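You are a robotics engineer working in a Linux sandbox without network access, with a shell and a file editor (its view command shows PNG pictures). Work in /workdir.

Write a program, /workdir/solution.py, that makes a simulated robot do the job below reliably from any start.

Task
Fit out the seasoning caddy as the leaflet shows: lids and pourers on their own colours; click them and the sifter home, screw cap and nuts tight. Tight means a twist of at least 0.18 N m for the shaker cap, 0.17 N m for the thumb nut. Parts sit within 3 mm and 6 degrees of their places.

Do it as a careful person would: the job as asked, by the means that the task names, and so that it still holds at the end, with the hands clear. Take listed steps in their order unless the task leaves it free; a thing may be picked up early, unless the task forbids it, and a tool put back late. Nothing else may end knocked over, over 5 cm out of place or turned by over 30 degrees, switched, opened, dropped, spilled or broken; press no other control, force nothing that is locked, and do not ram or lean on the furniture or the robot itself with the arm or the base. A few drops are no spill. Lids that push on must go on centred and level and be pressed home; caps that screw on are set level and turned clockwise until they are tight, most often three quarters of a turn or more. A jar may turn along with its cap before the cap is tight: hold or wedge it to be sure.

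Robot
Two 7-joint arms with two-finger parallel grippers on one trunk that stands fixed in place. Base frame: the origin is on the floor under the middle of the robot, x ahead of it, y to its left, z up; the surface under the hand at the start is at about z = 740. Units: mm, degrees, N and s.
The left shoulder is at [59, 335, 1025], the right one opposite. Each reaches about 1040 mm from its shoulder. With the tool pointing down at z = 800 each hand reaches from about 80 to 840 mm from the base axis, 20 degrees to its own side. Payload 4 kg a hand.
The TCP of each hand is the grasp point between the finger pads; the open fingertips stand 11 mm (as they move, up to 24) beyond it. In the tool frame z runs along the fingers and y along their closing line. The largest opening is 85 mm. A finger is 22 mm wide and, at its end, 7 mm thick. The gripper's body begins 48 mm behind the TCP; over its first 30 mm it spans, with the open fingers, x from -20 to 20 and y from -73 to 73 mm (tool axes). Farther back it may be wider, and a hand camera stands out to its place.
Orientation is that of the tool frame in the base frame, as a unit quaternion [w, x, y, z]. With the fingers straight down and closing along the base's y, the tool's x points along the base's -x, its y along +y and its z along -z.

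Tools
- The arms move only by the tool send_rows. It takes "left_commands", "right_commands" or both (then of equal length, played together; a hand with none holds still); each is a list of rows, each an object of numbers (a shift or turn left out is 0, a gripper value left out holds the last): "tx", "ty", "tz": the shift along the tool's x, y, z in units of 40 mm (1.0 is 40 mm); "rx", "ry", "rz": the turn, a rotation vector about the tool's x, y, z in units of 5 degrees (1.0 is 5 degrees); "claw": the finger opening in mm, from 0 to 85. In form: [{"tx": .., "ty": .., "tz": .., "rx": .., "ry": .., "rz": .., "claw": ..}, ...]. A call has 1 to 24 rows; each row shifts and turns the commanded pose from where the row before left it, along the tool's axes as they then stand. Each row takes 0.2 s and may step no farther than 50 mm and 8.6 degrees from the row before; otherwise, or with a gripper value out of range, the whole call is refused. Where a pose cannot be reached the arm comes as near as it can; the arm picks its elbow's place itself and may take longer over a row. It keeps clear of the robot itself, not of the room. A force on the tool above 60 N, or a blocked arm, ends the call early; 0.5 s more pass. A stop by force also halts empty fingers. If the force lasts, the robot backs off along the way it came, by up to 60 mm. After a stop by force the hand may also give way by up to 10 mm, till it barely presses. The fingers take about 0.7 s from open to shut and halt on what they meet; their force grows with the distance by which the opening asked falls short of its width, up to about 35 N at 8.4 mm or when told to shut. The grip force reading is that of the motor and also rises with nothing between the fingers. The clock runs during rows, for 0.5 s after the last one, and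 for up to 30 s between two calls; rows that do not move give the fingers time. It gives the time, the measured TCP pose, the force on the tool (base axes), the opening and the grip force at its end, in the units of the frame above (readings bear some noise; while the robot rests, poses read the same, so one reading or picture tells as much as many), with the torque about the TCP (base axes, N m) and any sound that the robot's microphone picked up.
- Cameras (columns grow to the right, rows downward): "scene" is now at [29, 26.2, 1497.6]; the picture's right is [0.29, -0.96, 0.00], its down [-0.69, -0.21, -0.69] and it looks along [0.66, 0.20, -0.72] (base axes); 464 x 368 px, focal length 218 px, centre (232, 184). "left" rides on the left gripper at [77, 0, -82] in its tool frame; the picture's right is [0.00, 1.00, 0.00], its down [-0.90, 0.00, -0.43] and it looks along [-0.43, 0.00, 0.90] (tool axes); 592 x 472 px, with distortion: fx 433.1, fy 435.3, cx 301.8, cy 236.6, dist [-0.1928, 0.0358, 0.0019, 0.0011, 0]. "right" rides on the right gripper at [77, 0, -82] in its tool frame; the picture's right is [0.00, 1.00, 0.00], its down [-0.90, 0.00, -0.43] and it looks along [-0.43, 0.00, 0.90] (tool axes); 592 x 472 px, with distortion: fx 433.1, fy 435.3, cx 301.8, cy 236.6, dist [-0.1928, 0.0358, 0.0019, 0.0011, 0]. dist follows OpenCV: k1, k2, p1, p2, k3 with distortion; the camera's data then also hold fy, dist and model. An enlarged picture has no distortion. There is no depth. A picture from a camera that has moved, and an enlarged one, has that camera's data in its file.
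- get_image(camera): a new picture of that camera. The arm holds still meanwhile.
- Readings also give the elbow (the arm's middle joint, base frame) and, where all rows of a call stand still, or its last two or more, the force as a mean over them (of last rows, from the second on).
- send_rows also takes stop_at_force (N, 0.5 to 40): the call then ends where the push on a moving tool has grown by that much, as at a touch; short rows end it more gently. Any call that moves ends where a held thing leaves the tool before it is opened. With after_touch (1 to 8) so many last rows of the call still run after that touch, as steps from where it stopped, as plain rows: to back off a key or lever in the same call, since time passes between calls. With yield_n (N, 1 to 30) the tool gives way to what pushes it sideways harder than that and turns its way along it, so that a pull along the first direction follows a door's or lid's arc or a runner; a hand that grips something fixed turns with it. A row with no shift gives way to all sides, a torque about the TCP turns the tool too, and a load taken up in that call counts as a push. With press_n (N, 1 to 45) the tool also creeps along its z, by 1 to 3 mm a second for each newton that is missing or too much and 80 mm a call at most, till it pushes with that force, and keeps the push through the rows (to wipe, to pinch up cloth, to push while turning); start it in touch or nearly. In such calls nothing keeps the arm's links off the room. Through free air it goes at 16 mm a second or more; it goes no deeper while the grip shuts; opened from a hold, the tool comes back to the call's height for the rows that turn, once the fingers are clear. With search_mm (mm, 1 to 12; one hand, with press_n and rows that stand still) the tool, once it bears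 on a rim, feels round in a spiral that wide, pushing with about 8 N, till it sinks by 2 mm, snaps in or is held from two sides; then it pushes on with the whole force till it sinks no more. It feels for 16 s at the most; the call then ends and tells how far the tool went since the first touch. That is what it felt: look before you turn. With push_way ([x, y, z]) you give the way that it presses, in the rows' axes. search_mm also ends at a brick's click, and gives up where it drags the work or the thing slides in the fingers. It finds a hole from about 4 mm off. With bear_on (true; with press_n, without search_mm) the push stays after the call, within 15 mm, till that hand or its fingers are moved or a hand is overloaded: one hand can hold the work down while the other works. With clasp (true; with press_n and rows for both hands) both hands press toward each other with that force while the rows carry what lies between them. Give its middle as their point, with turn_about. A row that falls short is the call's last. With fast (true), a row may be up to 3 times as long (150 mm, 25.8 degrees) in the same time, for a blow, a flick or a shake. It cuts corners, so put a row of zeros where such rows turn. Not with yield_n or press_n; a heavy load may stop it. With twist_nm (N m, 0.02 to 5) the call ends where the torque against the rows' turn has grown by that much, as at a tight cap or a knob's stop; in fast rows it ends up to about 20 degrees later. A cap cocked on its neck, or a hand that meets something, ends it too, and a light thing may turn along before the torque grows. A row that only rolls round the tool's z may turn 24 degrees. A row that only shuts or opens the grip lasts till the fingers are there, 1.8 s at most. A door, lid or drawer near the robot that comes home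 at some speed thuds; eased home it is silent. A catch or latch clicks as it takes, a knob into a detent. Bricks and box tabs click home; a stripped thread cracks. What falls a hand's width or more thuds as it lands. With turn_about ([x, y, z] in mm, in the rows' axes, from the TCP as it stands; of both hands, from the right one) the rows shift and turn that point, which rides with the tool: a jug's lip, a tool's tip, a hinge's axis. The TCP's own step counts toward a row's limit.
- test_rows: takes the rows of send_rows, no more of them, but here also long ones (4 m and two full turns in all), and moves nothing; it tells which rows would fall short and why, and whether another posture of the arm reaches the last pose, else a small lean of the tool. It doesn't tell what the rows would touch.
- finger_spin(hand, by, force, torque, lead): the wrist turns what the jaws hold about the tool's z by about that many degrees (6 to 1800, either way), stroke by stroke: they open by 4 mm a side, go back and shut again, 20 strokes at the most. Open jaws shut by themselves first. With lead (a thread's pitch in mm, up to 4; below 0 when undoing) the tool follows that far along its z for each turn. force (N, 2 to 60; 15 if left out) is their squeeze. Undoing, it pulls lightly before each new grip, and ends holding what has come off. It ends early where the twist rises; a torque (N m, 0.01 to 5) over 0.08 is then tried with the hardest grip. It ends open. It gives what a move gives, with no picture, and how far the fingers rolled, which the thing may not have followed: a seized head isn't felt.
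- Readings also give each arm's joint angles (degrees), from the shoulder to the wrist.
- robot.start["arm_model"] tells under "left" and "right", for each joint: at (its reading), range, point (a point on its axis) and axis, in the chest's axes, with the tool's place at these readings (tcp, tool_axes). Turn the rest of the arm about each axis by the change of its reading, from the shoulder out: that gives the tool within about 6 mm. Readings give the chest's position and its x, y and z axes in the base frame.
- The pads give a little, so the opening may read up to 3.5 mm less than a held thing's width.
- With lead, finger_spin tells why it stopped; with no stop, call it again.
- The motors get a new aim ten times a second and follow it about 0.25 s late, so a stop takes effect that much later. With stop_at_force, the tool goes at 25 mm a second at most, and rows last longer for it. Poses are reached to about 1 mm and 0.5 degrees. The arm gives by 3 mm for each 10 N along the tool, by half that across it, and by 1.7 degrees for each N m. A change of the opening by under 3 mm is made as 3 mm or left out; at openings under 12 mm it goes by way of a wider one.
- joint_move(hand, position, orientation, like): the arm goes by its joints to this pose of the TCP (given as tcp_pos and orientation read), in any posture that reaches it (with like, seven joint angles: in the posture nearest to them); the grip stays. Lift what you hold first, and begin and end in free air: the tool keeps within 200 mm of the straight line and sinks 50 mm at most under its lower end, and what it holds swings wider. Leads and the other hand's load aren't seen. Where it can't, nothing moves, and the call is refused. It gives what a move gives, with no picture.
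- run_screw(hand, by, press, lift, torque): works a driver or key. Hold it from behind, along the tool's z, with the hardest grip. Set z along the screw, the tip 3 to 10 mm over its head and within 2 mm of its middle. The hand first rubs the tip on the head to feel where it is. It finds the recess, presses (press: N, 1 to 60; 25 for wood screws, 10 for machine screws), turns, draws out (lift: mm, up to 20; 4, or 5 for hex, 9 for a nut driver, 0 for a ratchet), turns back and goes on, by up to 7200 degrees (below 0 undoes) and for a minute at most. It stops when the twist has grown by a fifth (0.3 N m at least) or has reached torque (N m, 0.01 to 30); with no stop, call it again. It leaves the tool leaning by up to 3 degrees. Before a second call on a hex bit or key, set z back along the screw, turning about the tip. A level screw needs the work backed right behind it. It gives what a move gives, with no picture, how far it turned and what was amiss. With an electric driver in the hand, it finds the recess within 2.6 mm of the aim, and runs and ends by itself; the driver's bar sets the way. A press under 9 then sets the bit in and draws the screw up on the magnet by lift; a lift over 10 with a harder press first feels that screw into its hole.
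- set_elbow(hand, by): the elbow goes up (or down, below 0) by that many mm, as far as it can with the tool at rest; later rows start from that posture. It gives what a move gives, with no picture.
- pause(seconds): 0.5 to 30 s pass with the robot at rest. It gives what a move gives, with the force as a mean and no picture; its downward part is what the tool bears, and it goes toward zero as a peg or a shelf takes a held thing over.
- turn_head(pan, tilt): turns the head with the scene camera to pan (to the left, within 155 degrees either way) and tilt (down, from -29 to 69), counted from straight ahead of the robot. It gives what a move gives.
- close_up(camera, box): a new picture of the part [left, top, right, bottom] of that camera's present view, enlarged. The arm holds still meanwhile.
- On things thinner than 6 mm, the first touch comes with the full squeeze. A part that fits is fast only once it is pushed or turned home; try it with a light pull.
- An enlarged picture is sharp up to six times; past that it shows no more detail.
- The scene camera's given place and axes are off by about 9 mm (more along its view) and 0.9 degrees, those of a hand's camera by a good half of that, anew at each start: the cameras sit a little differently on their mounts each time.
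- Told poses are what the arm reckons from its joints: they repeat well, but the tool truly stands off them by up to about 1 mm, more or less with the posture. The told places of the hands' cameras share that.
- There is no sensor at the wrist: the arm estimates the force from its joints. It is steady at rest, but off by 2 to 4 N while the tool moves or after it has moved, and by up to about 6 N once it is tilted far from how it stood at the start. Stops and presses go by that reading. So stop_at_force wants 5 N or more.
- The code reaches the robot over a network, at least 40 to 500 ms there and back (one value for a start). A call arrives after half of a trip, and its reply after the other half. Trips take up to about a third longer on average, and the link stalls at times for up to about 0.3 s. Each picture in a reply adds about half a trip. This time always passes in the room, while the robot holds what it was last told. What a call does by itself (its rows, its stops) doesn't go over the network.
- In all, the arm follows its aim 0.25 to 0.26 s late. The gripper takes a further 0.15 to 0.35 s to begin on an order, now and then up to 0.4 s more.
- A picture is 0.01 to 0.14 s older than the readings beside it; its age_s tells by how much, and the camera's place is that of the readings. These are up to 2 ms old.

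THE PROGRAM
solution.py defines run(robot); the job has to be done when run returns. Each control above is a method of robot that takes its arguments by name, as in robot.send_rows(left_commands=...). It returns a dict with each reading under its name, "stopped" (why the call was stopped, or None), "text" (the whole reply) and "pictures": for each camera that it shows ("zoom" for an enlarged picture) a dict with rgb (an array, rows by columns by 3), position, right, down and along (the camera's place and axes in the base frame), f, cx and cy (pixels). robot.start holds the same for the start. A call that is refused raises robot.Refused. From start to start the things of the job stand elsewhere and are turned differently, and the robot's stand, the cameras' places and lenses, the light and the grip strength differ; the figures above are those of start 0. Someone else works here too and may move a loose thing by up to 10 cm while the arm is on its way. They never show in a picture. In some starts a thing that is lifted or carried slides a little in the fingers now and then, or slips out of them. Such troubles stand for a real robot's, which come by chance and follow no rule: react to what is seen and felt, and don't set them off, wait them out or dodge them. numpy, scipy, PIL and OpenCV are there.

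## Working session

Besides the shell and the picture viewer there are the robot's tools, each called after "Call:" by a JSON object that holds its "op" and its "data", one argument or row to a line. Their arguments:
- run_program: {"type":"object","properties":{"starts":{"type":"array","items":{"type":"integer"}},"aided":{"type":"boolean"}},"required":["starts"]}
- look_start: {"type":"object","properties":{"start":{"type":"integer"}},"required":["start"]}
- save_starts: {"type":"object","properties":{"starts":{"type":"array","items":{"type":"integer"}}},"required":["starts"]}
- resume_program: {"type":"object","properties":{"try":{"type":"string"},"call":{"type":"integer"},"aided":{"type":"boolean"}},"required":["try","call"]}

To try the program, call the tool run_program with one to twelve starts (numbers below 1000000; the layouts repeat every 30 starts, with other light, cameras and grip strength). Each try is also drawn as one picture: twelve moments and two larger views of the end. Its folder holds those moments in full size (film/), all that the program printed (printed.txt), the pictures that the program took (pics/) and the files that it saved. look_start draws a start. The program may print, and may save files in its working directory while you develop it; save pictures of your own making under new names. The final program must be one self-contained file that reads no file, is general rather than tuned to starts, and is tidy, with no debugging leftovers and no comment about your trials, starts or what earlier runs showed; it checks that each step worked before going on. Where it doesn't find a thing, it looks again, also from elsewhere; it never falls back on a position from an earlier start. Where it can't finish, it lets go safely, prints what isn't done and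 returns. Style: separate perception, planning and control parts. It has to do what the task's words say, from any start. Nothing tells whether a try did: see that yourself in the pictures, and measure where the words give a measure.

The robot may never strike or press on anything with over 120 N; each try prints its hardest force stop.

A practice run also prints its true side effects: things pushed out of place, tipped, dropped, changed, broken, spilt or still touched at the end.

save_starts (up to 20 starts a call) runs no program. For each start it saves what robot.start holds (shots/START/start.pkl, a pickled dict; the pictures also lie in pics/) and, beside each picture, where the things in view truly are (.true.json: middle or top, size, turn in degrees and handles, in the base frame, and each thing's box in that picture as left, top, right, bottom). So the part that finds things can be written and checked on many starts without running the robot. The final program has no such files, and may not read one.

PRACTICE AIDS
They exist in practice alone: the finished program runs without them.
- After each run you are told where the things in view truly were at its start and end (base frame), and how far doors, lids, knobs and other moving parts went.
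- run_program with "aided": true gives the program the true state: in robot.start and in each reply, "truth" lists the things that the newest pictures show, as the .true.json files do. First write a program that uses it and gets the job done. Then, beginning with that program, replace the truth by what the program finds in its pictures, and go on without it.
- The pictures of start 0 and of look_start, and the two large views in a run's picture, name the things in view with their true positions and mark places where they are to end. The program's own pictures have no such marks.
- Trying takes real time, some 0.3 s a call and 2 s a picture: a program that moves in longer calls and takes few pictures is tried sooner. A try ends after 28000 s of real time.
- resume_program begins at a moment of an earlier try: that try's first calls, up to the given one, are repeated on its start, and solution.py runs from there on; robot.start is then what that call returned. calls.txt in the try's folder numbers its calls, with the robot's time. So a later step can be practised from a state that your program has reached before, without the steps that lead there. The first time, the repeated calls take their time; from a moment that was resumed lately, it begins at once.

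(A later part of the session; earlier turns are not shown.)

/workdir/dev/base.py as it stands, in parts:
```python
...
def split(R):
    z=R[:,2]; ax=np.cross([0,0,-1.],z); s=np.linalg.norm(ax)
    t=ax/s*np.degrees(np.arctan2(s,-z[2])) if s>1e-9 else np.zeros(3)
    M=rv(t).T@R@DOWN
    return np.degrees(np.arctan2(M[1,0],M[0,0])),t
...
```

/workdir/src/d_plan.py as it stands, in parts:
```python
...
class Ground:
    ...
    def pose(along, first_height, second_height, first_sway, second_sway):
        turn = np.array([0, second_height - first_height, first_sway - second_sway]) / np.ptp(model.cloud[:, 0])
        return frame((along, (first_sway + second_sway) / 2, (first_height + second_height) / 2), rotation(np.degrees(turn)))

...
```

Call:
{"op": "run_program", "data": {
  "starts": [40,41,42,43,44,45,46],
  "aided": true
}}

```text
start 40: the program ran to its end; ended at 1200 s after 638 calls; force stops 0; side effects: none; picture: runs/040_start40/film.png
truly, at the start (base frame, mm): caddy tray middle [589.0, 203.0, 764.0], turned -76.0 degrees; long divider middle [595.0, 443.0, 767.0], turned 19.0 degrees; short divider middle [581.0, 482.0, 767.0], turned 19.0 degrees; short divider middle [568.0, 522.0, 767.0], turned 19.0 degrees; salt pot middle [709.0, -254.0, 772.0], turned -97.0 degrees; sugar pot middle [669.0, -31.0, 772.0], turned -83.0 degrees; pepper pot middle [748.0, -149.0, 772.0], turned -80.0 degrees; soy cruet middle [860.0, -47.0, 785.0], turned -121.0 degrees; vinegar cruet middle [764.0, -34.0, 785.0], turned -94.0 degrees; chilli shaker middle [784.0, -237.0, 780.0], turned -88.0 degrees; carrying handle middle [791.0, 182.0, 801.0], turned -87.0 degrees; pot lid middle [580.0, -123.0, 753.0], turned -82.0 degrees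; pot lid middle [601.0, -236.0, 753.0], turned -70.0 degrees; pot lid middle [585.0, -37.0, 753.0], turned -99.0 degrees; pourer middle [482.0, -16.0, 755.0], turned -104.0 degrees; pourer middle [507.0, -64.0, 755.0], turned -67.0 degrees
truly, at the end (base frame, mm): caddy tray middle [597.0, 200.0, 764.0], turned -75.0 degrees; long divider middle [598.0, 201.0, 767.0], turned -75.0 degrees; short divider middle [588.0, 236.0, 767.0], turned 15.0 degrees; short divider middle [607.0, 166.0, 767.0], turned 15.0 degrees; salt pot middle [543.0, 261.0, 778.0], turned -62.0 degrees; sugar pot middle [561.0, 192.0, 778.0], turned -68.0 degrees; pepper pot middle [580.0, 122.0, 778.0], turned -46.0 degrees; soy cruet middle [614.0, 279.0, 791.0], turned -75.0 degrees; vinegar cruet middle [633.0, 210.0, 791.0], turned -79.0 degrees; chilli shaker middle [651.0, 140.0, 786.0], turned -52.0 degrees; carrying handle middle [597.0, 201.0, 835.0], turned 105.0 degrees; pot lid middle [543.0, 261.0, 817.0], turned -42.0 degrees; pot lid middle [561.0, 192.0, 818.0], turned -40.0 degrees; pot lid middle [581.0, 121.0, 818.0], turned -89.0 degrees; pourer middle [614.0, 279.0, 843.0], turned -74.0 degrees; pourer middle [633.0, 210.0, 843.0], turned -37.0 degrees
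Setback with the handle: the left hand was stopped (injected): the held thing left the tool.
Setback with the handle: the handle did not go down.

start 41: the program ran to its end; ended at 1256 s after 583 calls; force stops 0; side effects: none; picture: runs/040_start41/film.png
truly, at the start (base frame, mm): caddy tray middle [598.0, 215.0, 764.0], turned -101.0 degrees; long divider middle [631.0, 448.0, 767.0], turned 8.0 degrees; short divider middle [624.0, 489.0, 767.0], turned 8.0 degrees; short divider middle [618.0, 531.0, 767.0], turned 8.0 degrees; salt pot middle [679.0, -249.0, 772.0], turned -87.0 degrees; sugar pot middle [676.0, -31.0, 772.0], turned -80.0 degrees; pepper pot middle [668.0, -118.0, 772.0], turned -91.0 degrees; soy cruet middle [792.0, -114.0, 785.0], turned -99.0 degrees; vinegar cruet middle [755.0, -37.0, 785.0], turned -83.0 degrees; chilli shaker middle [770.0, -237.0, 780.0], turned -121.0 degrees; carrying handle middle [750.0, 249.0, 801.0], turned -88.0 degrees; pot lid middle [591.0, -133.0, 753.0], turned -88.0 degrees; pot lid middle [599.0, -227.0, 753.0], turned -99.0 degrees; pot lid middle [585.0, -32.0, 753.0], turned -74.0 degrees; pourer middle [489.0, -33.0, 755.0], turned -73.0 degrees; pourer middle [472.0, -131.0, 755.0], turned -64.0 degrees
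truly, at the end (base frame, mm): caddy tray middle [603.0, 211.0, 764.0], turned -100.0 degrees; long divider middle [604.0, 211.0, 767.0], turned -100.0 degrees; short divider middle [611.0, 246.0, 767.0], turned -10.0 degrees; short divider middle [598.0, 175.0, 767.0], turned -11.0 degrees; salt pot middle [581.0, 288.0, 778.0], turned -67.0 degrees; sugar pot middle [569.0, 218.0, 778.0], turned -83.0 degrees; pepper pot middle [557.0, 147.0, 778.0], turned -91.0 degrees; soy cruet middle [652.0, 276.0, 791.0], turned -99.0 degrees; vinegar cruet middle [640.0, 204.0, 791.0], turned -73.0 degrees; chilli shaker middle [627.0, 134.0, 786.0], turned -91.0 degrees; carrying handle middle [603.0, 211.0, 835.0], turned 80.0 degrees; pot lid middle [582.0, 288.0, 818.0], turned -52.0 degrees; pot lid middle [569.0, 218.0, 818.0], turned -69.0 degrees; pot lid middle [557.0, 147.0, 817.0], turned -64.0 degrees; pourer middle [652.0, 276.0, 843.0], turned -34.0 degrees; pourer middle [640.0, 204.0, 843.0], turned -34.0 degrees
Setback with the handle: the left hand was stopped (injected): the held thing left the tool.

start 42: the program ran to its end; ended at 1398 s after 797 calls; force stops 0; side effects: none; picture: runs/040_start42/film.png
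truly, at the start (base frame, mm): caddy tray middle [607.0, 194.0, 764.0], turned -87.0 degrees; long divider middle [669.0, 431.0, 767.0], turned -23.0 degrees; short divider middle [685.0, 469.0, 767.0], turned -23.0 degrees; short divider middle [702.0, 508.0, 767.0], turned -23.0 degrees; salt pot middle [686.0, -228.0, 772.0], turned -99.0 degrees; sugar pot middle [691.0, -36.0, 772.0], turned -80.0 degrees; pepper pot middle [723.0, -151.0, 772.0], turned -88.0 degrees; soy cruet middle [801.0, -131.0, 785.0], turned -102.0 degrees; vinegar cruet middle [805.0, -49.0, 785.0], turned -90.0 degrees; chilli shaker middle [897.0, -106.0, 780.0], turned -119.0 degrees; carrying handle middle [749.0, 181.0, 801.0], turned -85.0 degrees; pot lid middle [623.0, -123.0, 753.0], turned -106.0 degrees; pot lid middle [593.0, -230.0, 753.0], turned -116.0 degrees; pot lid middle [602.0, -29.0, 753.0], turned -93.0 degrees; pourer middle [463.0, -23.0, 755.0], turned -106.0 degrees; pourer middle [533.0, -124.0, 755.0], turned -68.0 degrees
truly, at the end (base frame, mm): caddy tray middle [603.0, 197.0, 764.0], turned -86.0 degrees; long divider middle [604.0, 197.0, 767.0], turned -86.0 degrees; short divider middle [601.0, 233.0, 767.0], turned 4.0 degrees; short divider middle [607.0, 161.0, 767.0], turned 4.0 degrees; salt pot middle [563.0, 266.0, 778.0], turned -65.0 degrees; sugar pot middle [568.0, 195.0, 778.0], turned -65.0 degrees; pepper pot middle [572.0, 123.0, 778.0], turned -103.0 degrees; soy cruet middle [635.0, 272.0, 791.0], turned -76.0 degrees; vinegar cruet middle [641.0, 200.0, 791.0], turned -76.0 degrees; chilli shaker middle [647.0, 128.0, 786.0], turned -104.0 degrees; carrying handle middle [604.0, 198.0, 835.0], turned -86.0 degrees; pot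 lid middle [563.0, 266.0, 818.0], turned -76.0 degrees; pot lid middle [568.0, 195.0, 818.0], turned -86.0 degrees; pot lid middle [573.0, 123.0, 818.0], turned -84.0 degrees; pourer middle [635.0, 272.0, 843.0], turned -63.0 degrees; pourer middle [641.0, 200.0, 843.0], turned -39.0 degrees
Setback with the long divider: the left hand was stopped (injected): the held thing left the tool.
Setback with the sifter: the left hand was stopped in row 4 (left hand): the held thing left the tool.
Setback with the yellow pot: the right hand was stopped (injected): the held thing left the tool.
Setback with the handle: the left hand was stopped (injected): the held thing left the tool.

start 43: the program ran to its end; ended at 1567 s after 900 calls; force stops 0; side effects: none; picture: runs/040_start43/film.png
truly, at the start (base frame, mm): caddy tray middle [585.0, 220.0, 764.0], turned -85.0 degrees; long divider middle [625.0, 445.0, 767.0], turned -1.0 degrees; short divider middle [626.0, 487.0, 767.0], turned -1.0 degrees; short divider middle [627.0, 529.0, 767.0], turned -1.0 degrees; salt pot middle [710.0, -230.0, 772.0], turned -70.0 degrees; sugar pot middle [673.0, -19.0, 772.0], turned -83.0 degrees; pepper pot middle [666.0, -123.0, 772.0], turned -82.0 degrees; soy cruet middle [794.0, -158.0, 785.0], turned -89.0 degrees; vinegar cruet middle [757.0, -2.0, 785.0], turned -91.0 degrees; chilli shaker middle [844.0, -85.0, 780.0], turned -85.0 degrees; carrying handle middle [746.0, 204.0, 801.0], turned -93.0 degrees; pot lid middle [577.0, -113.0, 753.0], turned -81.0 degrees; pot lid middle [582.0, -243.0, 753.0], turned -93.0 degrees; pot lid middle [581.0, -15.0, 753.0], turned -85.0 degrees; pourer middle [443.0, 30.0, 755.0], turned -81.0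 degrees; pourer middle [482.0, -76.0, 755.0], turned -96.0 degrees
truly, at the end (base frame, mm): caddy tray middle [586.0, 223.0, 764.0], turned -83.0 degrees; long divider middle [587.0, 223.0, 767.0], turned -83.0 degrees; short divider middle [583.0, 259.0, 767.0], turned 7.0 degrees; short divider middle [592.0, 187.0, 767.0], turned 7.0 degrees; salt pot middle [542.0, 291.0, 778.0], turned -32.0 degrees; sugar pot middle [550.0, 220.0, 778.0], turned -76.0 degrees; pepper pot middle [559.0, 149.0, 778.0], turned -65.0 degrees; soy cruet middle [614.0, 299.0, 791.0], turned -93.0 degrees; vinegar cruet middle [622.0, 228.0, 791.0], turned -84.0 degrees; chilli shaker middle [632.0, 157.0, 786.0], turned -59.0 degrees; carrying handle middle [586.0, 223.0, 835.0], turned 97.0 degrees; pot lid middle [542.0, 291.0, 818.0], turned -33.0 degrees; pot lid middle [550.0, 220.0, 818.0], turned -52.0 degrees; pot lid middle [558.0, 148.0, 818.0], turned -75.0 degrees; pourer middle [614.0, 299.0, 843.0], turned -51.0 degrees; pourer middle [622.0, 228.0, 843.0], turned -67.0 degrees
Setback with the long divider: the left hand was stopped (injected): the held thing left the tool.
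Setback with the short divider: the left hand was stopped in row 6 (left hand): the held thing left the tool.
Setback with the black cruet: the right hand was stopped in row 3 (right hand): the held thing left the tool.
Setback with the blue lid: the left hand was stopped in row 4 (left hand): the held thing left the tool.
Setback with the pink lid: the right hand fell short of its goal.
Setback with the handle: the left hand was stopped (injected): the held thing left the tool.

start 44: the program ran to its end; ended at 2876 s after 1748 calls; force stops 0; side effects: shaker cap on the floor; picture: runs/040_start44/film.png
truly, at the start (base frame, mm): caddy tray middle [566.0, 204.0, 764.0], turned -106.0 degrees; long divider middle [625.0, 426.0, 767.0], turned 3.0 degrees; short divider middle [622.0, 468.0, 767.0], turned 3.0 degrees; short divider middle [620.0, 510.0, 767.0], turned 3.0 degrees; salt pot middle [675.0, -227.0, 772.0], turned -111.0 degrees; sugar pot middle [680.0, -30.0, 772.0], turned -90.0 degrees; pepper pot middle [713.0, -134.0, 772.0], turned -100.0 degrees; soy cruet middle [830.0, -133.0, 785.0], turned -87.0 degrees; vinegar cruet middle [772.0, -12.0, 785.0], turned -69.0 degrees; chilli shaker middle [786.0, -254.0, 780.0], turned -91.0 degrees; carrying handle middle [777.0, 245.0, 801.0], turned -93.0 degrees; pot lid middle [578.0, -130.0, 753.0], turned -101.0 degrees; pot lid middle [571.0, -259.0, 753.0], turned -102.0 degrees; pot lid middle [604.0, -29.0, 753.0], turned -83.0 degrees; pourer middle [453.0, -33.0, 755.0], turned -123.0 degrees; pourer middle [464.0, -128.0, 755.0], turned -59.0 degrees
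truly, at the end (base frame, mm): caddy tray middle [571.0, 197.0, 764.0], turned -106.0 degrees; short divider middle [562.0, 163.0, 767.0], turned -16.0 degrees; salt pot middle [556.0, 277.0, 778.0], turned -139.0 degrees; sugar pot middle [535.0, 207.0, 778.0], turned -90.0 degrees; pepper pot middle [516.0, 139.0, 778.0], turned -92.0 degrees; soy cruet middle [628.0, 256.0, 791.0], turned -65.0 degrees; vinegar cruet middle [609.0, 186.0, 791.0], turned -39.0 degrees; chilli shaker middle [589.0, 118.0, 786.0], turned 5.0 degrees; carrying handle middle [530.0, 220.0, 784.0], turned -111.0 degrees; pot lid middle [556.0, 276.0, 818.0], turned -58.0 degrees; pot lid middle [535.0, 208.0, 818.0], turned -64.0 degrees; pot lid middle [516.0, 139.0, 817.0], turned -77.0 degrees; sifter middle [589.0, 118.0, 827.0], turned -75.0 degrees; leaflet middle [972.0, 138.0, 873.0], turned -99.0 degrees; slotted stand middle [622.0, 468.0, 748.0], turned -87.0 degrees
Setback with the short divider: the left hand was stopped (injected): the held thing left the tool.
Setback with the cap: it does not lie where it was put.
Setback with the cap: the cap was not found.
Setback with the cap: the cap was not found.
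Setback with the cap: the cap was not found.
Setback with the cap: the cap was not found.
GIVEN UP cap
Setback with the blue pot: the right hand was stopped (injected): the held thing left the tool.
Setback with the pink pot: the right hand was stopped in row 1 (right hand): the held thing left the tool.
Setback with the yellow pot: the right hand was stopped (injected): the held thing left the tool.
Setback with the yellow pot: the left hand was stopped in row 1 (left hand): the held thing left the tool.
Setback with the handle: the left hand was stopped (injected): the held thing left the tool.
Setback with the handle: the left hand was stopped in row 5 (left hand): the force on the tool changed by as much as was asked.
Setback with the handle: the handle was not found.
Setback with the handle: the handle was not found.
Setback with the handle: the handle was not found.
TIME CAP

start 45: the program ran to its end; ended at 1391 s after 693 calls; force stops 0; side effects: none; picture: runs/040_start45/film.png
truly, at the start (base frame, mm): caddy tray middle [572.0, 199.0, 764.0], turned -94.0 degrees; long divider middle [600.0, 446.0, 767.0], turned 12.0 degrees; short divider middle [591.0, 487.0, 767.0], turned 12.0 degrees; short divider middle [582.0, 528.0, 767.0], turned 12.0 degrees; salt pot middle [664.0, -256.0, 772.0], turned -87.0 degrees; sugar pot middle [709.0, -41.0, 772.0], turned -94.0 degrees; pepper pot middle [674.0, -131.0, 772.0], turned -100.0 degrees; soy cruet middle [770.0, -129.0, 785.0], turned -61.0 degrees; vinegar cruet middle [797.0, 7.0, 785.0], turned -101.0 degrees; chilli shaker middle [892.0, -133.0, 780.0], turned -99.0 degrees; carrying handle middle [747.0, 233.0, 801.0], turned -89.0 degrees; pot lid middle [573.0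, -116.0, 753.0], turned -90.0 degrees; pot lid middle [590.0, -224.0, 753.0], turned -93.0 degrees; pot lid middle [576.0, -24.0, 753.0], turned -66.0 degrees; pourer middle [468.0, -40.0, 755.0], turned -79.0 degrees; pourer middle [458.0, -131.0, 755.0], turned -81.0 degrees
truly, at the end (base frame, mm): caddy tray middle [579.0, 194.0, 764.0], turned -93.0 degrees; long divider middle [579.0, 193.0, 767.0], turned -93.0 degrees; short divider middle [581.0, 229.0, 767.0], turned -3.0 degrees; short divider middle [577.0, 157.0, 767.0], turned -3.0 degrees; salt pot middle [547.0, 267.0, 778.0], turned -59.0 degrees; sugar pot middle [544.0, 196.0, 778.0], turned -44.0 degrees; pepper pot middle [540.0, 124.0, 778.0], turned -100.0 degrees; soy cruet middle [618.0, 265.0, 791.0], turned -34.0 degrees; vinegar cruet middle [616.0, 193.0, 791.0], turned -83.0 degrees; chilli shaker middle [614.0, 121.0, 786.0], turned -91.0 degrees; carrying handle middle [578.0, 194.0, 835.0], turned 87.0 degrees; pot lid middle [547.0, 267.0, 818.0], turned -50.0 degrees; pot lid middle [544.0, 196.0, 818.0], turned -63.0 degrees; pot lid middle [541.0, 124.0, 818.0], turned -57.0 degrees; pourer middle [618.0, 265.0, 843.0], turned -39.0 degrees; pourer middle [616.0, 193.0, 843.0], turned -50.0 degrees
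Setback with the pink pot: the right hand was stopped (injected): the held thing left the tool.
Setback with the yellow pot: the right hand was stopped (injected): the held thing left the tool.
Setback with the handle: the left hand was stopped (injected): the held thing left the tool.

start 46: the program ran to its end; ended at 1201 s after 741 calls; force stops 0; side effects: none; picture: runs/040_start46/film.png
truly, at the start (base frame, mm): caddy tray middle [569.0, 223.0, 764.0], turned -87.0 degrees; long divider middle [683.0, 441.0, 767.0], turned -3.0 degrees; short divider middle [685.0, 483.0, 767.0], turned -3.0 degrees; short divider middle [687.0, 525.0, 767.0], turned -3.0 degrees; salt pot middle [758.0, -149.0, 772.0], turned -86.0 degrees; sugar pot middle [700.0, -40.0, 772.0], turned -95.0 degrees; pepper pot middle [663.0, -162.0, 772.0], turned -92.0 degrees; soy cruet middle [847.0, -99.0, 785.0], turned -90.0 degrees; vinegar cruet middle [782.0, -7.0, 785.0], turned -92.0 degrees; chilli shaker middle [810.0, -231.0, 780.0], turned -99.0 degrees; carrying handle middle [747.0, 202.0, 801.0], turned -78.0 degrees; pot lid middle [587.0, -109.0, 753.0], turned -89.0 degrees; pot lid middle [682.0, -252.0, 753.0], turned -61.0 degrees; pot lid middle [610.0, -3.0, 753.0], turned -77.0 degrees; pourer middle [454.0, -45.0, 755.0], turned -73.0 degrees; pourer middle [543.0, -32.0, 755.0], turned -104.0 degrees
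truly, at the end (base frame, mm): caddy tray middle [565.0, 224.0, 764.0], turned -87.0 degrees; long divider middle [566.0, 224.0, 767.0], turned -87.0 degrees; short divider middle [563.0, 259.0, 767.0], turned 3.0 degrees; short divider middle [568.0, 187.0, 767.0], turned 3.0 degrees; salt pot middle [525.0, 293.0, 778.0], turned 97.0 degrees; sugar pot middle [529.0, 223.0, 778.0], turned -82.0 degrees; pepper pot middle [533.0, 150.0, 778.0], turned -79.0 degrees; soy cruet middle [597.0, 299.0, 791.0], turned -57.0 degrees; vinegar cruet middle [602.0, 226.0, 791.0], turned -70.0 degrees; chilli shaker middle [606.0, 154.0, 786.0], turned -76.0 degrees; carrying handle middle [753.0, 228.0, 752.0], turned -80.0 degrees; pot lid middle [525.0, 293.0, 817.0], turned -49.0 degrees; pot lid middle [529.0, 223.0, 818.0], turned -21.0 degrees; pot lid middle [532.0, 151.0, 818.0], turned -68.0 degrees; shaker cap middle [606.0, 154.0, 831.0], turned -131.0 degrees; slotted stand middle [685.0, 483.0, 748.0], turned -93.0 degrees
Setback with the blue pot: the right hand was stopped (injected): the held thing left the tool.
Setback with the handle: the left hand was stopped (injected): the held thing left the tool.
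Setback with the handle: the robot refused a call: it found no way there; nothing moved.
Setback with the handle: the robot refused a call: it found no way there; nothing moved.
Setback with the handle: the robot refused a call: it found no way there; nothing moved.
Setback with the handle: the robot refused a call: it found no way there; nothing moved.
GIVEN UP handle
Stopped: the handle could not be fitted. Not done: handle, thumb nut, thumb nut
```

```bash
cd /workdir; cat > dev/g.sh <<'E'
#!/bin/bash
# g.sh RUN 'from-regex' 'keep-regex' N
grep -v posture /workdir/runs/$1/log.txt | sed -n "/$2/,\$p" | grep "$3" | sed 's/  */ /g; s/\[\([0-9]*\) p\([0-9]*\) [0-9]*s\]/\1 p\2/; s/approached as far as the arm can//; s/the commanded pose.*//' | cut -c1-${W:-160} | head -${4:-40}
E
chmod +x dev/g.sh; dev/g.sh 040_start44 "step 9" . 24; echo; dev/g.sh 040_start43 "step 14" . 16; echo; dev/g.sh 040_start46 "INJECT handle" "hunt\|rescue\|pick\|send_rows\|UNFOLD\|TROUBLE\|grip" 16; grep -c "SLOT FAILED" runs/040*/log.txt | tr '\n' ' '; grep -h "SHIFT" runs/040*/log.txt | cut -c1-100
```

```text
384 p73 =========== step 9 cap call 384 real 941
384 p73 SHIFT cap [571.48 197.84 740. ] [597.04 238.47 740. ]
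384 p73 pick cap left 51.40 [738.44 599.09 771.5 190. 1.74 -9.85]
386 p74 refresh cap [-0.3 0.35 0. ] 0.00 0.59
390 p74 grip 51.60 33.5
391 p75 refresh cap [ 0.01 -0.1 0. ] 0.00 0.71
391 p75 held [ 0.5 -0.31 0.58]
395 p76 refresh shaker [-1.76 3. 0. ] -0.00 0.33
397 p76 miss [0.81 0.23 0.62] [ 0.22 -0.08 0.13]
399 p76 miss [1.13 0.08 1.63] [ 0.26 -0.18 0.14]
401 p76 miss [ 0.85 -0.23 1.31] [-0.04 0.05 -0.47]
405 p76 down [ 1.89 -0.21 0.53] [ 2.9 -1.8 1.9]
408 p76 <send_rows> None | heard: thud, thud
411 p77 refresh cap [-0.67 -0.07 0. ] -0.00 0.23
411 p77 TROUBLE it does not lie where it was put
414 p78 refresh tray [-10.51 11.1 0. ] -2.12 0.31
414 p78 refresh tray [-8.15 19.54 0. ] -2.33 0.33
414 p78 refresh tray [-0.16 -1.5 0. ] 0.84 0.78
419 p80 refresh tray [-0.05 -0. 0. ] -0.04 0.80
430 p85 hunt cap [613.6 162.64 760. ] 5 0.09 [582.03 110.22 764.43] 31.06 []
433 p86 refresh tray [-0.57 -0.22 0. ] -0.12 0.79
435 p87 refresh tray [0.61 0.27 0. ] 0.18 0.76
440 p88 refresh tray [-0.28 2.25 0. ] 0.05 0.81
442 p89 refresh tray [ 0.13 -0.74 0. ] 0.02 0.83

652 p129 =========== step 14 pink lid call 652 real 1554
652 p129 SHIFT pink lid [585.65 225.04 740. ] [543.48 156.76 740. ]
652 p129 pick pink lid right 18 [ 583.21 -241.66 776.91 -150. 0. -0. ]
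657 p130 refresh pink lid [-1.07 -1.39 0. ] 0.00 0.64
660 p130 grip 17.60 33.6
661 p131 refresh pink lid [-0.72 -0.64 0. ] 0.00 0.53
661 p131 held [-0.22 0.35 0.14]
665 p132 refresh pink pot [-1.7 1.81 0. ] -0.00 0.18
668 p133 refresh tray [-6.68 -4.18 0. ] 1.87 0.26
668 p133 refresh tray [-12.89 -12.61 0. ] 4.08 0.29
668 p133 refresh tray [-1.56 -2.84 0. ] 0.53 0.76
670 p134 refresh pink pot [0. 0. 0.] -0.00 0.00
671 p134 <send_rows> None | right hand out of reach, : row 5 (row 5: joint 4 at its end (1 is at the shoulder); short by 7.0 mm and 2.0 degrees)
671 p134 UNFOLD [ 47.2 68.4 -25.4 2.1 25.3 100.7 13.5]
672 p134 <send_rows> None | right hand out of reach, : row 2 (row 2: joint 4 at its end (1 is at the shoulder); short by 14.0 mm and 0.0 degrees)
675 p134 <send_rows> None | right hand out of reach, : row 1 (row 1: joint 4 at its end (1 is at the shoulder); short by 11.0 mm and 1.0 degrees)

584 p109 <send_rows> None | heard: thud
585 p109 TROUBLE the left hand was stopped (injected): the held thing left the tool
607 p117 hunt handle [800.55 237.38 760. ] 5 0.55 [692.62 219.79 754. ] 90.00 [([753.0, 230.0, 752.0], -80.0, 92)]
610 p117 rescue handle 14 [ 550.74 -149.27 754. ] 0.00 False
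610 p117 pick handle right 18 [761.32 118.34 769.94 9.61 5.01 -29.58]
618 p118 grip 2.70 32.4
621 p119 <send_rows> None | right hand out of reach, : row 10 (row 10: joint 4 at its end (1 is at the shoulder); short by 20.0 mm and 0.0 degrees)
622 p119 <send_rows> None | right hand out of reach, : row 1 (row 1: joint 4 at its end (1 is at the shoulder); short by 11.0 mm and 3.0 degrees)
622 p119 UNFOLD [ 37.1 68.1 -30.6 1.8 43.4 84.1 150.4]
624 p119 TROUBLE the robot refused a call: it found no way there; nothing moved
625 p119 <send_rows> None | right hand out of reach, : row 1 (row 1: joint 4 at its end (1 is at the shoulder); short by 7.0 mm and 0.0 degrees)
626 p119 <send_rows> None | right hand out of reach, : row 1 (row 1: joint 4 at its end (1 is at the shoulder); short by 7.0 mm and 2.0 degrees)
644 p121 rescue handle 14 [ 550.74 -149.27 754. ] 0.00 False
644 p121 pick handle right 18 [756.94 117.35 769.94 9.73 5.07 -29.57]
652 p122 grip 3.10 32.1
655 p123 <send_rows> None | right hand out of reach, : row 10 (row 10: joint 4 at its end (1 is at the shoulder); short by 25.0 mm and 0.0 degrees)
runs/040_start40/log.txt:0 runs/040_start41/log.txt:0 runs/040_start42/log.txt:0 runs/040_start43/log.txt:0 runs/040_start44/log.txt:0 runs/040_start45/log.txt:0 runs/040_start46/log.txt:0 [661 p123 1139s] SHIFT handle [604.62 198.11 740.  ] [529.98 156.64 740.  ]
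[652 p129 1135s] SHIFT pink lid [585.65 225.04 740.  ] [543.48 156.76 740.  ]
[384 p73 668s] SHIFT cap [571.48 197.84 740.  ] [597.04 238.47 740.  ]
[239 p49 520s] SHIFT green pourer [577.59 195.48 740.  ] [576.95 239.2  740.  ]
[533 p99 887s] SHIFT yellow lid [565.63 222.03 740.  ] [538.47 190.08 740.  ]
```

```bash
cd /workdir && for s in 30 32 33 34; do grep -v posture runs/039_start$s/log.txt | sed -n '/step 17/,$p' | grep "  force\|====" | awk '/====/{print "-- '$s'"; next} {n++; $1="";$2="";$3="";$4=""; if (n%2) printf "%s |", $0; else print $0}' | sed 's/  */ /g' | cut -c1-130; done | head -40; cat runs/039_start3*/log.txt runs/040*/log.txt | grep -v posture | grep -B1 "\] miss" | grep "refresh" | awk '{n=$5; if ($6 !~ /^\[/) n=n" "$6; print n, $NF}' | python3 -c "
import sys,collections,numpy as np
d=collections.defaultdict(list)
for l in sys.stdin: *n,v=l.split(); d[' '.join(n)].append(float(v))
for k,v in d.items(): print(k,len(v),np.sort(v)[:6],np.median(v))"
```

```text
-- 30
 29.6 [-0.08 0.01 0.1 -0.01 0.02 -0.16 -0.19 -0.02 0.08] | 0.0 [-0.12 -0.09 -0.08 -0.05 -0.2 ]
 29.2 [ 0.28 0.19 0.24 0.04 0.16 0.01 0.02 -0. -0.05] | 0.1 [-0.14 -0.13 -0.1 -0.09 -0.08]
 29.7 [ 0.02 0.25 0.16 0.12 0.14 0.1 -0.01 -0.07 -0.07] | 0.0 [-0.13 -0.13 -0.05 -0.09 -0.11]
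-- 30
 30.0 [-0.15 0. 0.11 0.16 0.34 0.3 0.22 0.16 0.01] | 0.1 [-0.12 -0.13 0.02 -0.04 -0.15]
 29.6 [-0.08 -0.16 -0.02 -0.06 0.15 0.24 0.15 0.11 0.17] | 0.0 [-0.02 -0.12 -0.01 -0.1 -0.04]
-- 30
-- 32
 42.8 [ 0.21 0.08 0.02 -0.04 -0.05 0.24 0.23 0.27 0.27] | 0.0 [-0.02 -0.07 -0.07 0.02 0.05]
 42.4 [ 0.32 0.3 0.22 0.11 -0.02 0.03 -0.17 -0.03 0.21] | 0.1 [-0.05 -0.09 -0.05 0.05 -0.11]
-- 32
 42.2 [ 0.02 0.08 -0.11 0.15 0.28 0.2 0.34 0.45 0.61] | 0.1 [-0.01 -0.04 0.06 -0.11 -0.07]
 42.6 [ 0.36 0.22 0.28 0.13 -0.01 -0.03 0.05 0.34 0.49] | 0.1 [ 0.15 -0.05 -0.06 0.01 -0.09]
-- 32
-- 33
 38.8 [0.29 0.15 0.26 0.18 0.06 0.26 0.35 0.45 0.6 ] | 0.0 [ 0.15 -0.01 0.24 -0. 0.18]
 38.8 [0.31 0.33 0.31 0.27 0.38 0.17 0.06 0.14 0.35] | 0.0 [0.18 0.04 0.14 0.15 0.11]
 38.2 [0.42 0.38 0.39 0.26 0.26 0.18 0.08 0.01 0.47] | 0.0 [0.14 0.11 0.23 0.11 0.01]
-- 33
 39.2 [0.15 0.35 0.24 0.25 0.27 0.2 0.07 0.27 0.37] | 0.1 [0.12 0.17 0.17 0.15 0.2 ]
 38.8 [0.34 0.55 0.47 0.27 0.25 0. 0.27 0.26 0.25] | 0.0 [ 0.11 0.08 -0. 0.12 0.16]
 38.5 [0.41 0.55 0.56 0.59 0.32 0.39 0.25 0.36 0.3 ] | 0.1 [0.16 0.2 0.09 0.12 0.06]
-- 33
-- 34
 38.8 [0.4 0.4 0.4 0.63 0.36 0.52 0.47 0.23 0.27] | 0.1 [-0.08 -0.1 0.06 -0. -0.08]
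 38.7 [-0.03 -0.03 0.21 0.48 0.59 0.48 0.35 0.44 0.34] | 0.0 [-0.13 0.12 -0.1 -0.08 -0.11]
-- 34
 39.2 [0.29 0.36 0.36 0.35 0.22 0.27 0.08 0.37 0.34] | 0.0 [ 0.03 0.09 -0.07 0.11 0.02]
 38.9 [0.69 0.47 0.23 0.45 0.24 0.35 0.14 0.09 0.61] | 0.0 [-0.01 0.07 -0.07 0.1 0.09]
-- 34
tray 170 [0.51 0.54 0.58 0.58 0.61 0.62] 0.77
black cruet 15 [0.51 0.55 0.55 0.56 0.56 0.56] 0.57
green cruet 15 [0.49 0.5  0.51 0.53 0.53 0.53] 0.54
shaker 30 [0.33 0.59 0.61 0.61 0.62 0.64] 0.68
blue pot 15 [0.65 0.65 0.67 0.68 0.68 0.69] 0.7
pink pot 14 [0.62 0.65 0.66 0.67 0.67 0.69] 0.725
yellow pot 21 [0.61 0.61 0.62 0.63 0.63 0.64] 0.71
```

```bash
cd /workdir && dev/g.sh 040_start44 "INJECT handle" "hunt\|rescue\|pick\|send_rows\|UNFOLD\|TROUBLE\|grip\|INJECT\|down" 14; echo; dev/g.sh 040_start40 "INJECT handle" "hunt\|rescue\|pick\|send_rows\|UNFOLD\|TROUBLE\|grip\|INJECT\|down\|holes\|spiral" 24; for s in 41 42 43 45; do dev/g.sh 040_start$s "INJECT handle" "hunt\|rescue\|INJECT" 6; done
```

```text
1078 p235 INJECT handle 24 25 [544.37 221.18 855.66]
1080 p235 TROUBLE the left hand was stopped (injected): the held thing left the tool
1088 p237 <send_rows> stopped in row 5 (left hand): the force on the tool changed by as much as was asked; 
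1088 p237 TROUBLE the left hand was stopped in row 5 (left hand): the force on the tool changed by as much as was asked
1166 p247 hunt handle [572.79 439.55 760. ] 5 0.03 [674.79 444.57 786.41] 107.88 [([530.0, 219.0, 785.0], -110.0, 70)]
1180 p252 hunt handle [544.94 221.36 760. ] 5 0.17 [1015.51 -4.61 755.31] 75.09 [([530.0, 219.0, 785.0], -110.0, 70)]
1194 p257 hunt handle [890.71 92.86 760. ] 3 0.07 [984.79 16.85 792.74] 90.00 [([530.0, 219.0, 785.0], -110.0, 70)]
1208 p262 hunt handle [647.38 479.3 760. ] 5 0.03 [471.38 442.96 792.71] 111.46 [([530.0, 219.0, 785.0], -110.0, 70)]
1223 p267 hunt handle [881.25 -9.66 760. ] 5 0.09 [968.06 92.34 749.22] 18.77 [([530.0, 219.0, 785.0], -110.0, 70)]
1254 p276 hunt handle [426.6 121.11 760. ] 5 0.02 [623.58 201.7 790.99] 97.31 [([530.0, 219.0, 785.0], -110.0, 70)]
1267 p279 hunt handle [945.58 5.66 760. ] 2 0.06 [972.41 61.2 769.59] 67.10 [([530.0, 219.0, 785.0], -110.0, 70)]
1279 p283 TROUBLE the handle was not found
1344 p293 hunt handle [568.31 449.48 760. ] 5 0.04 [471.6 463.86 804.78] 117.61 [([530.0, 220.0, 784.0], -110.0, 70)]
1359 p298 hunt handle [544.94 221.36 760. ] 5 0.18 [1009.93 0.4 761.78] 74.53 [([530.0, 220.0, 784.0], -110.0, 70)]

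493 p90 INJECT handle 1 10 [771.81 183.39 821.83]
495 p90 TROUBLE the left hand was stopped (injected): the held thing left the tool
518 p98 hunt handle [869.63 187.27 760. ] 5 0.48 [760.23 199.93 754. ] 90.00 [([821.0, 193.0, 752.0], -97.0, 92)]
521 p98 rescue handle 14 [622.36 0.95 740. ] 1.00 True
521 p98 pick handle left 18 [797.71 83.28 769.94 173.32 -3.49 -29.8 ]
527 p99 grip 2.70 23.3
545 p100 down [-0.66 0.25 -0.76] [-2.9 -0.6 4.5]
565 p105 hunt handle [622.36 0.95 801.41] 5 0.60 [620.63 3.57 740. ] 0.00 [([621.0, 4.0, 801.0], -169.0, 0)]
565 p105 pick handle left 22 [620.29 5.32 862.1 191.2 -9.81 -1.94]
571 p106 grip 21.60 27.2
584 p110 <send_rows> None | right hand out of reach, : row 7 (row 7: the arm would meet the robot's body; short by 9.0 mm and 0.0 degrees)
588 p111 holes [ 0.39 0.86 24.7 ] [ 0.39 -0.22 25.14]
591 p111 spiral [-0.53 0.59 0.1 ] [-1. 1.3 0.4]
593 p111 down [-0.01 2.1 7.91] [-6.4 5.2 13. ]
593 p111 TROUBLE the handle did not go down
599 p111 down [-1.1 -0.82 1.4 ] [-3.4 1.9 7.5]
607 p113 pick handle left 22 [619.48 4.97 862.1 191.09 -9.81 -1.92]
609 p114 pick handle left 22 [616.53 9.81 862.26 191.95 0. -0. ]
614 p115 grip 21.60 28.0
627 p119 <send_rows> None | right hand out of reach, : row 7 (row 7: the arm would meet the robot's body; short by 8.0 mm and 0.0 degrees)
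630 p120 holes [ 0.5 0.96 25.11] [ 0.51 -1.43 25.71]
633 p120 spiral [-1.07 0.25 -0.75] [-1.4 1.8 0.1]
635 p120 down [-0.32 0.54 1.45] [-2.5 1.2 4.4]
489 p89 INJECT handle 7 8 [615.29 214.8 884.98]
514 p97 hunt handle [731.48 224.1 760. ] 5 0.57 [844.9 207.89 754. ] 90.00 [([784.0, 217.0, 752.0], -98.0, 92)]
517 p97 rescue handle 14 [ 536.8 -115.77 740. ] 1.00 False
552 p104 hunt handle [ 536.8 -115.77 801.41] 5 0.55 [ 537.17 -114.88 740. ] 0.00 [([537.0, -115.0, 801.0], 97.0, 0)]
670 p125 INJECT handle 2 12 [714.1 180.19 814.35]
697 p134 hunt handle [840.8 181.73 760. ] 5 0.54 [731.34 168.13 754. ] 90.00 [([792.0, 174.0, 752.0], -83.0, 92)]
700 p134 rescue handle 14 [606.98 700.16 754. ] 0.00 False
733 p141 hunt handle [605.96 638.76 754. ] 5 0.49 [606.56 698.64 754. ] 90.00 [([605.0, 635.0, 752.0], 178.0, 92)]
735 p141 rescue handle 14 [635.96 623.76 740. ] 1.00 False
766 p148 hunt handle [635.96 623.76 801.41] 5 0.54 [635.19 624.38 740. ] 0.00 [([635.0, 623.0, 801.0], 27.0, 0)]
772 p147 INJECT handle 3 8 [690.22 222.76 870.1 ]
797 p155 hunt handle [786.72 229.85 760. ] 5 0.55 [677.58 216.29 754. ] 90.00 [([739.0, 224.0, 752.0], -83.0, 92)]
800 p155 rescue handle 14 [ 627.72 -100.01 754. ] 0.00 False
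832 p162 hunt handle [597.33 -46.66 754. ] 5 0.55 [627. -98.07 754. ] 90.00 [([596.0, -46.0, 752.0], 29.0, 92)]
835 p162 rescue handle 14 [582.33 -61.66 740. ] 1.00 False
866 p169 hunt handle [582.33 -61.66 801.41] 5 0.62 [581.57 -60.8 740. ] 0.00 [([581.0, -62.0, 801.0], 48.0, 0)]
586 p111 INJECT handle 8 9 [590.47 194.17 884.13]
611 p119 hunt handle [694.3 206.26 760. ] 5 0.57 [598.59 189.62 803.19] 117.78 [([653.0, 199.0, 774.0], -80.0, 117)]
614 p119 rescue handle 14 [582.69 -61.32 740. ] 1.00 True
660 p126 hunt handle [582.69 -61.32 801.41] 5 0.58 [582.23 -61.33 740. ] 0.00 [([583.0, -62.0, 801.0], 47.0, 0)]
```

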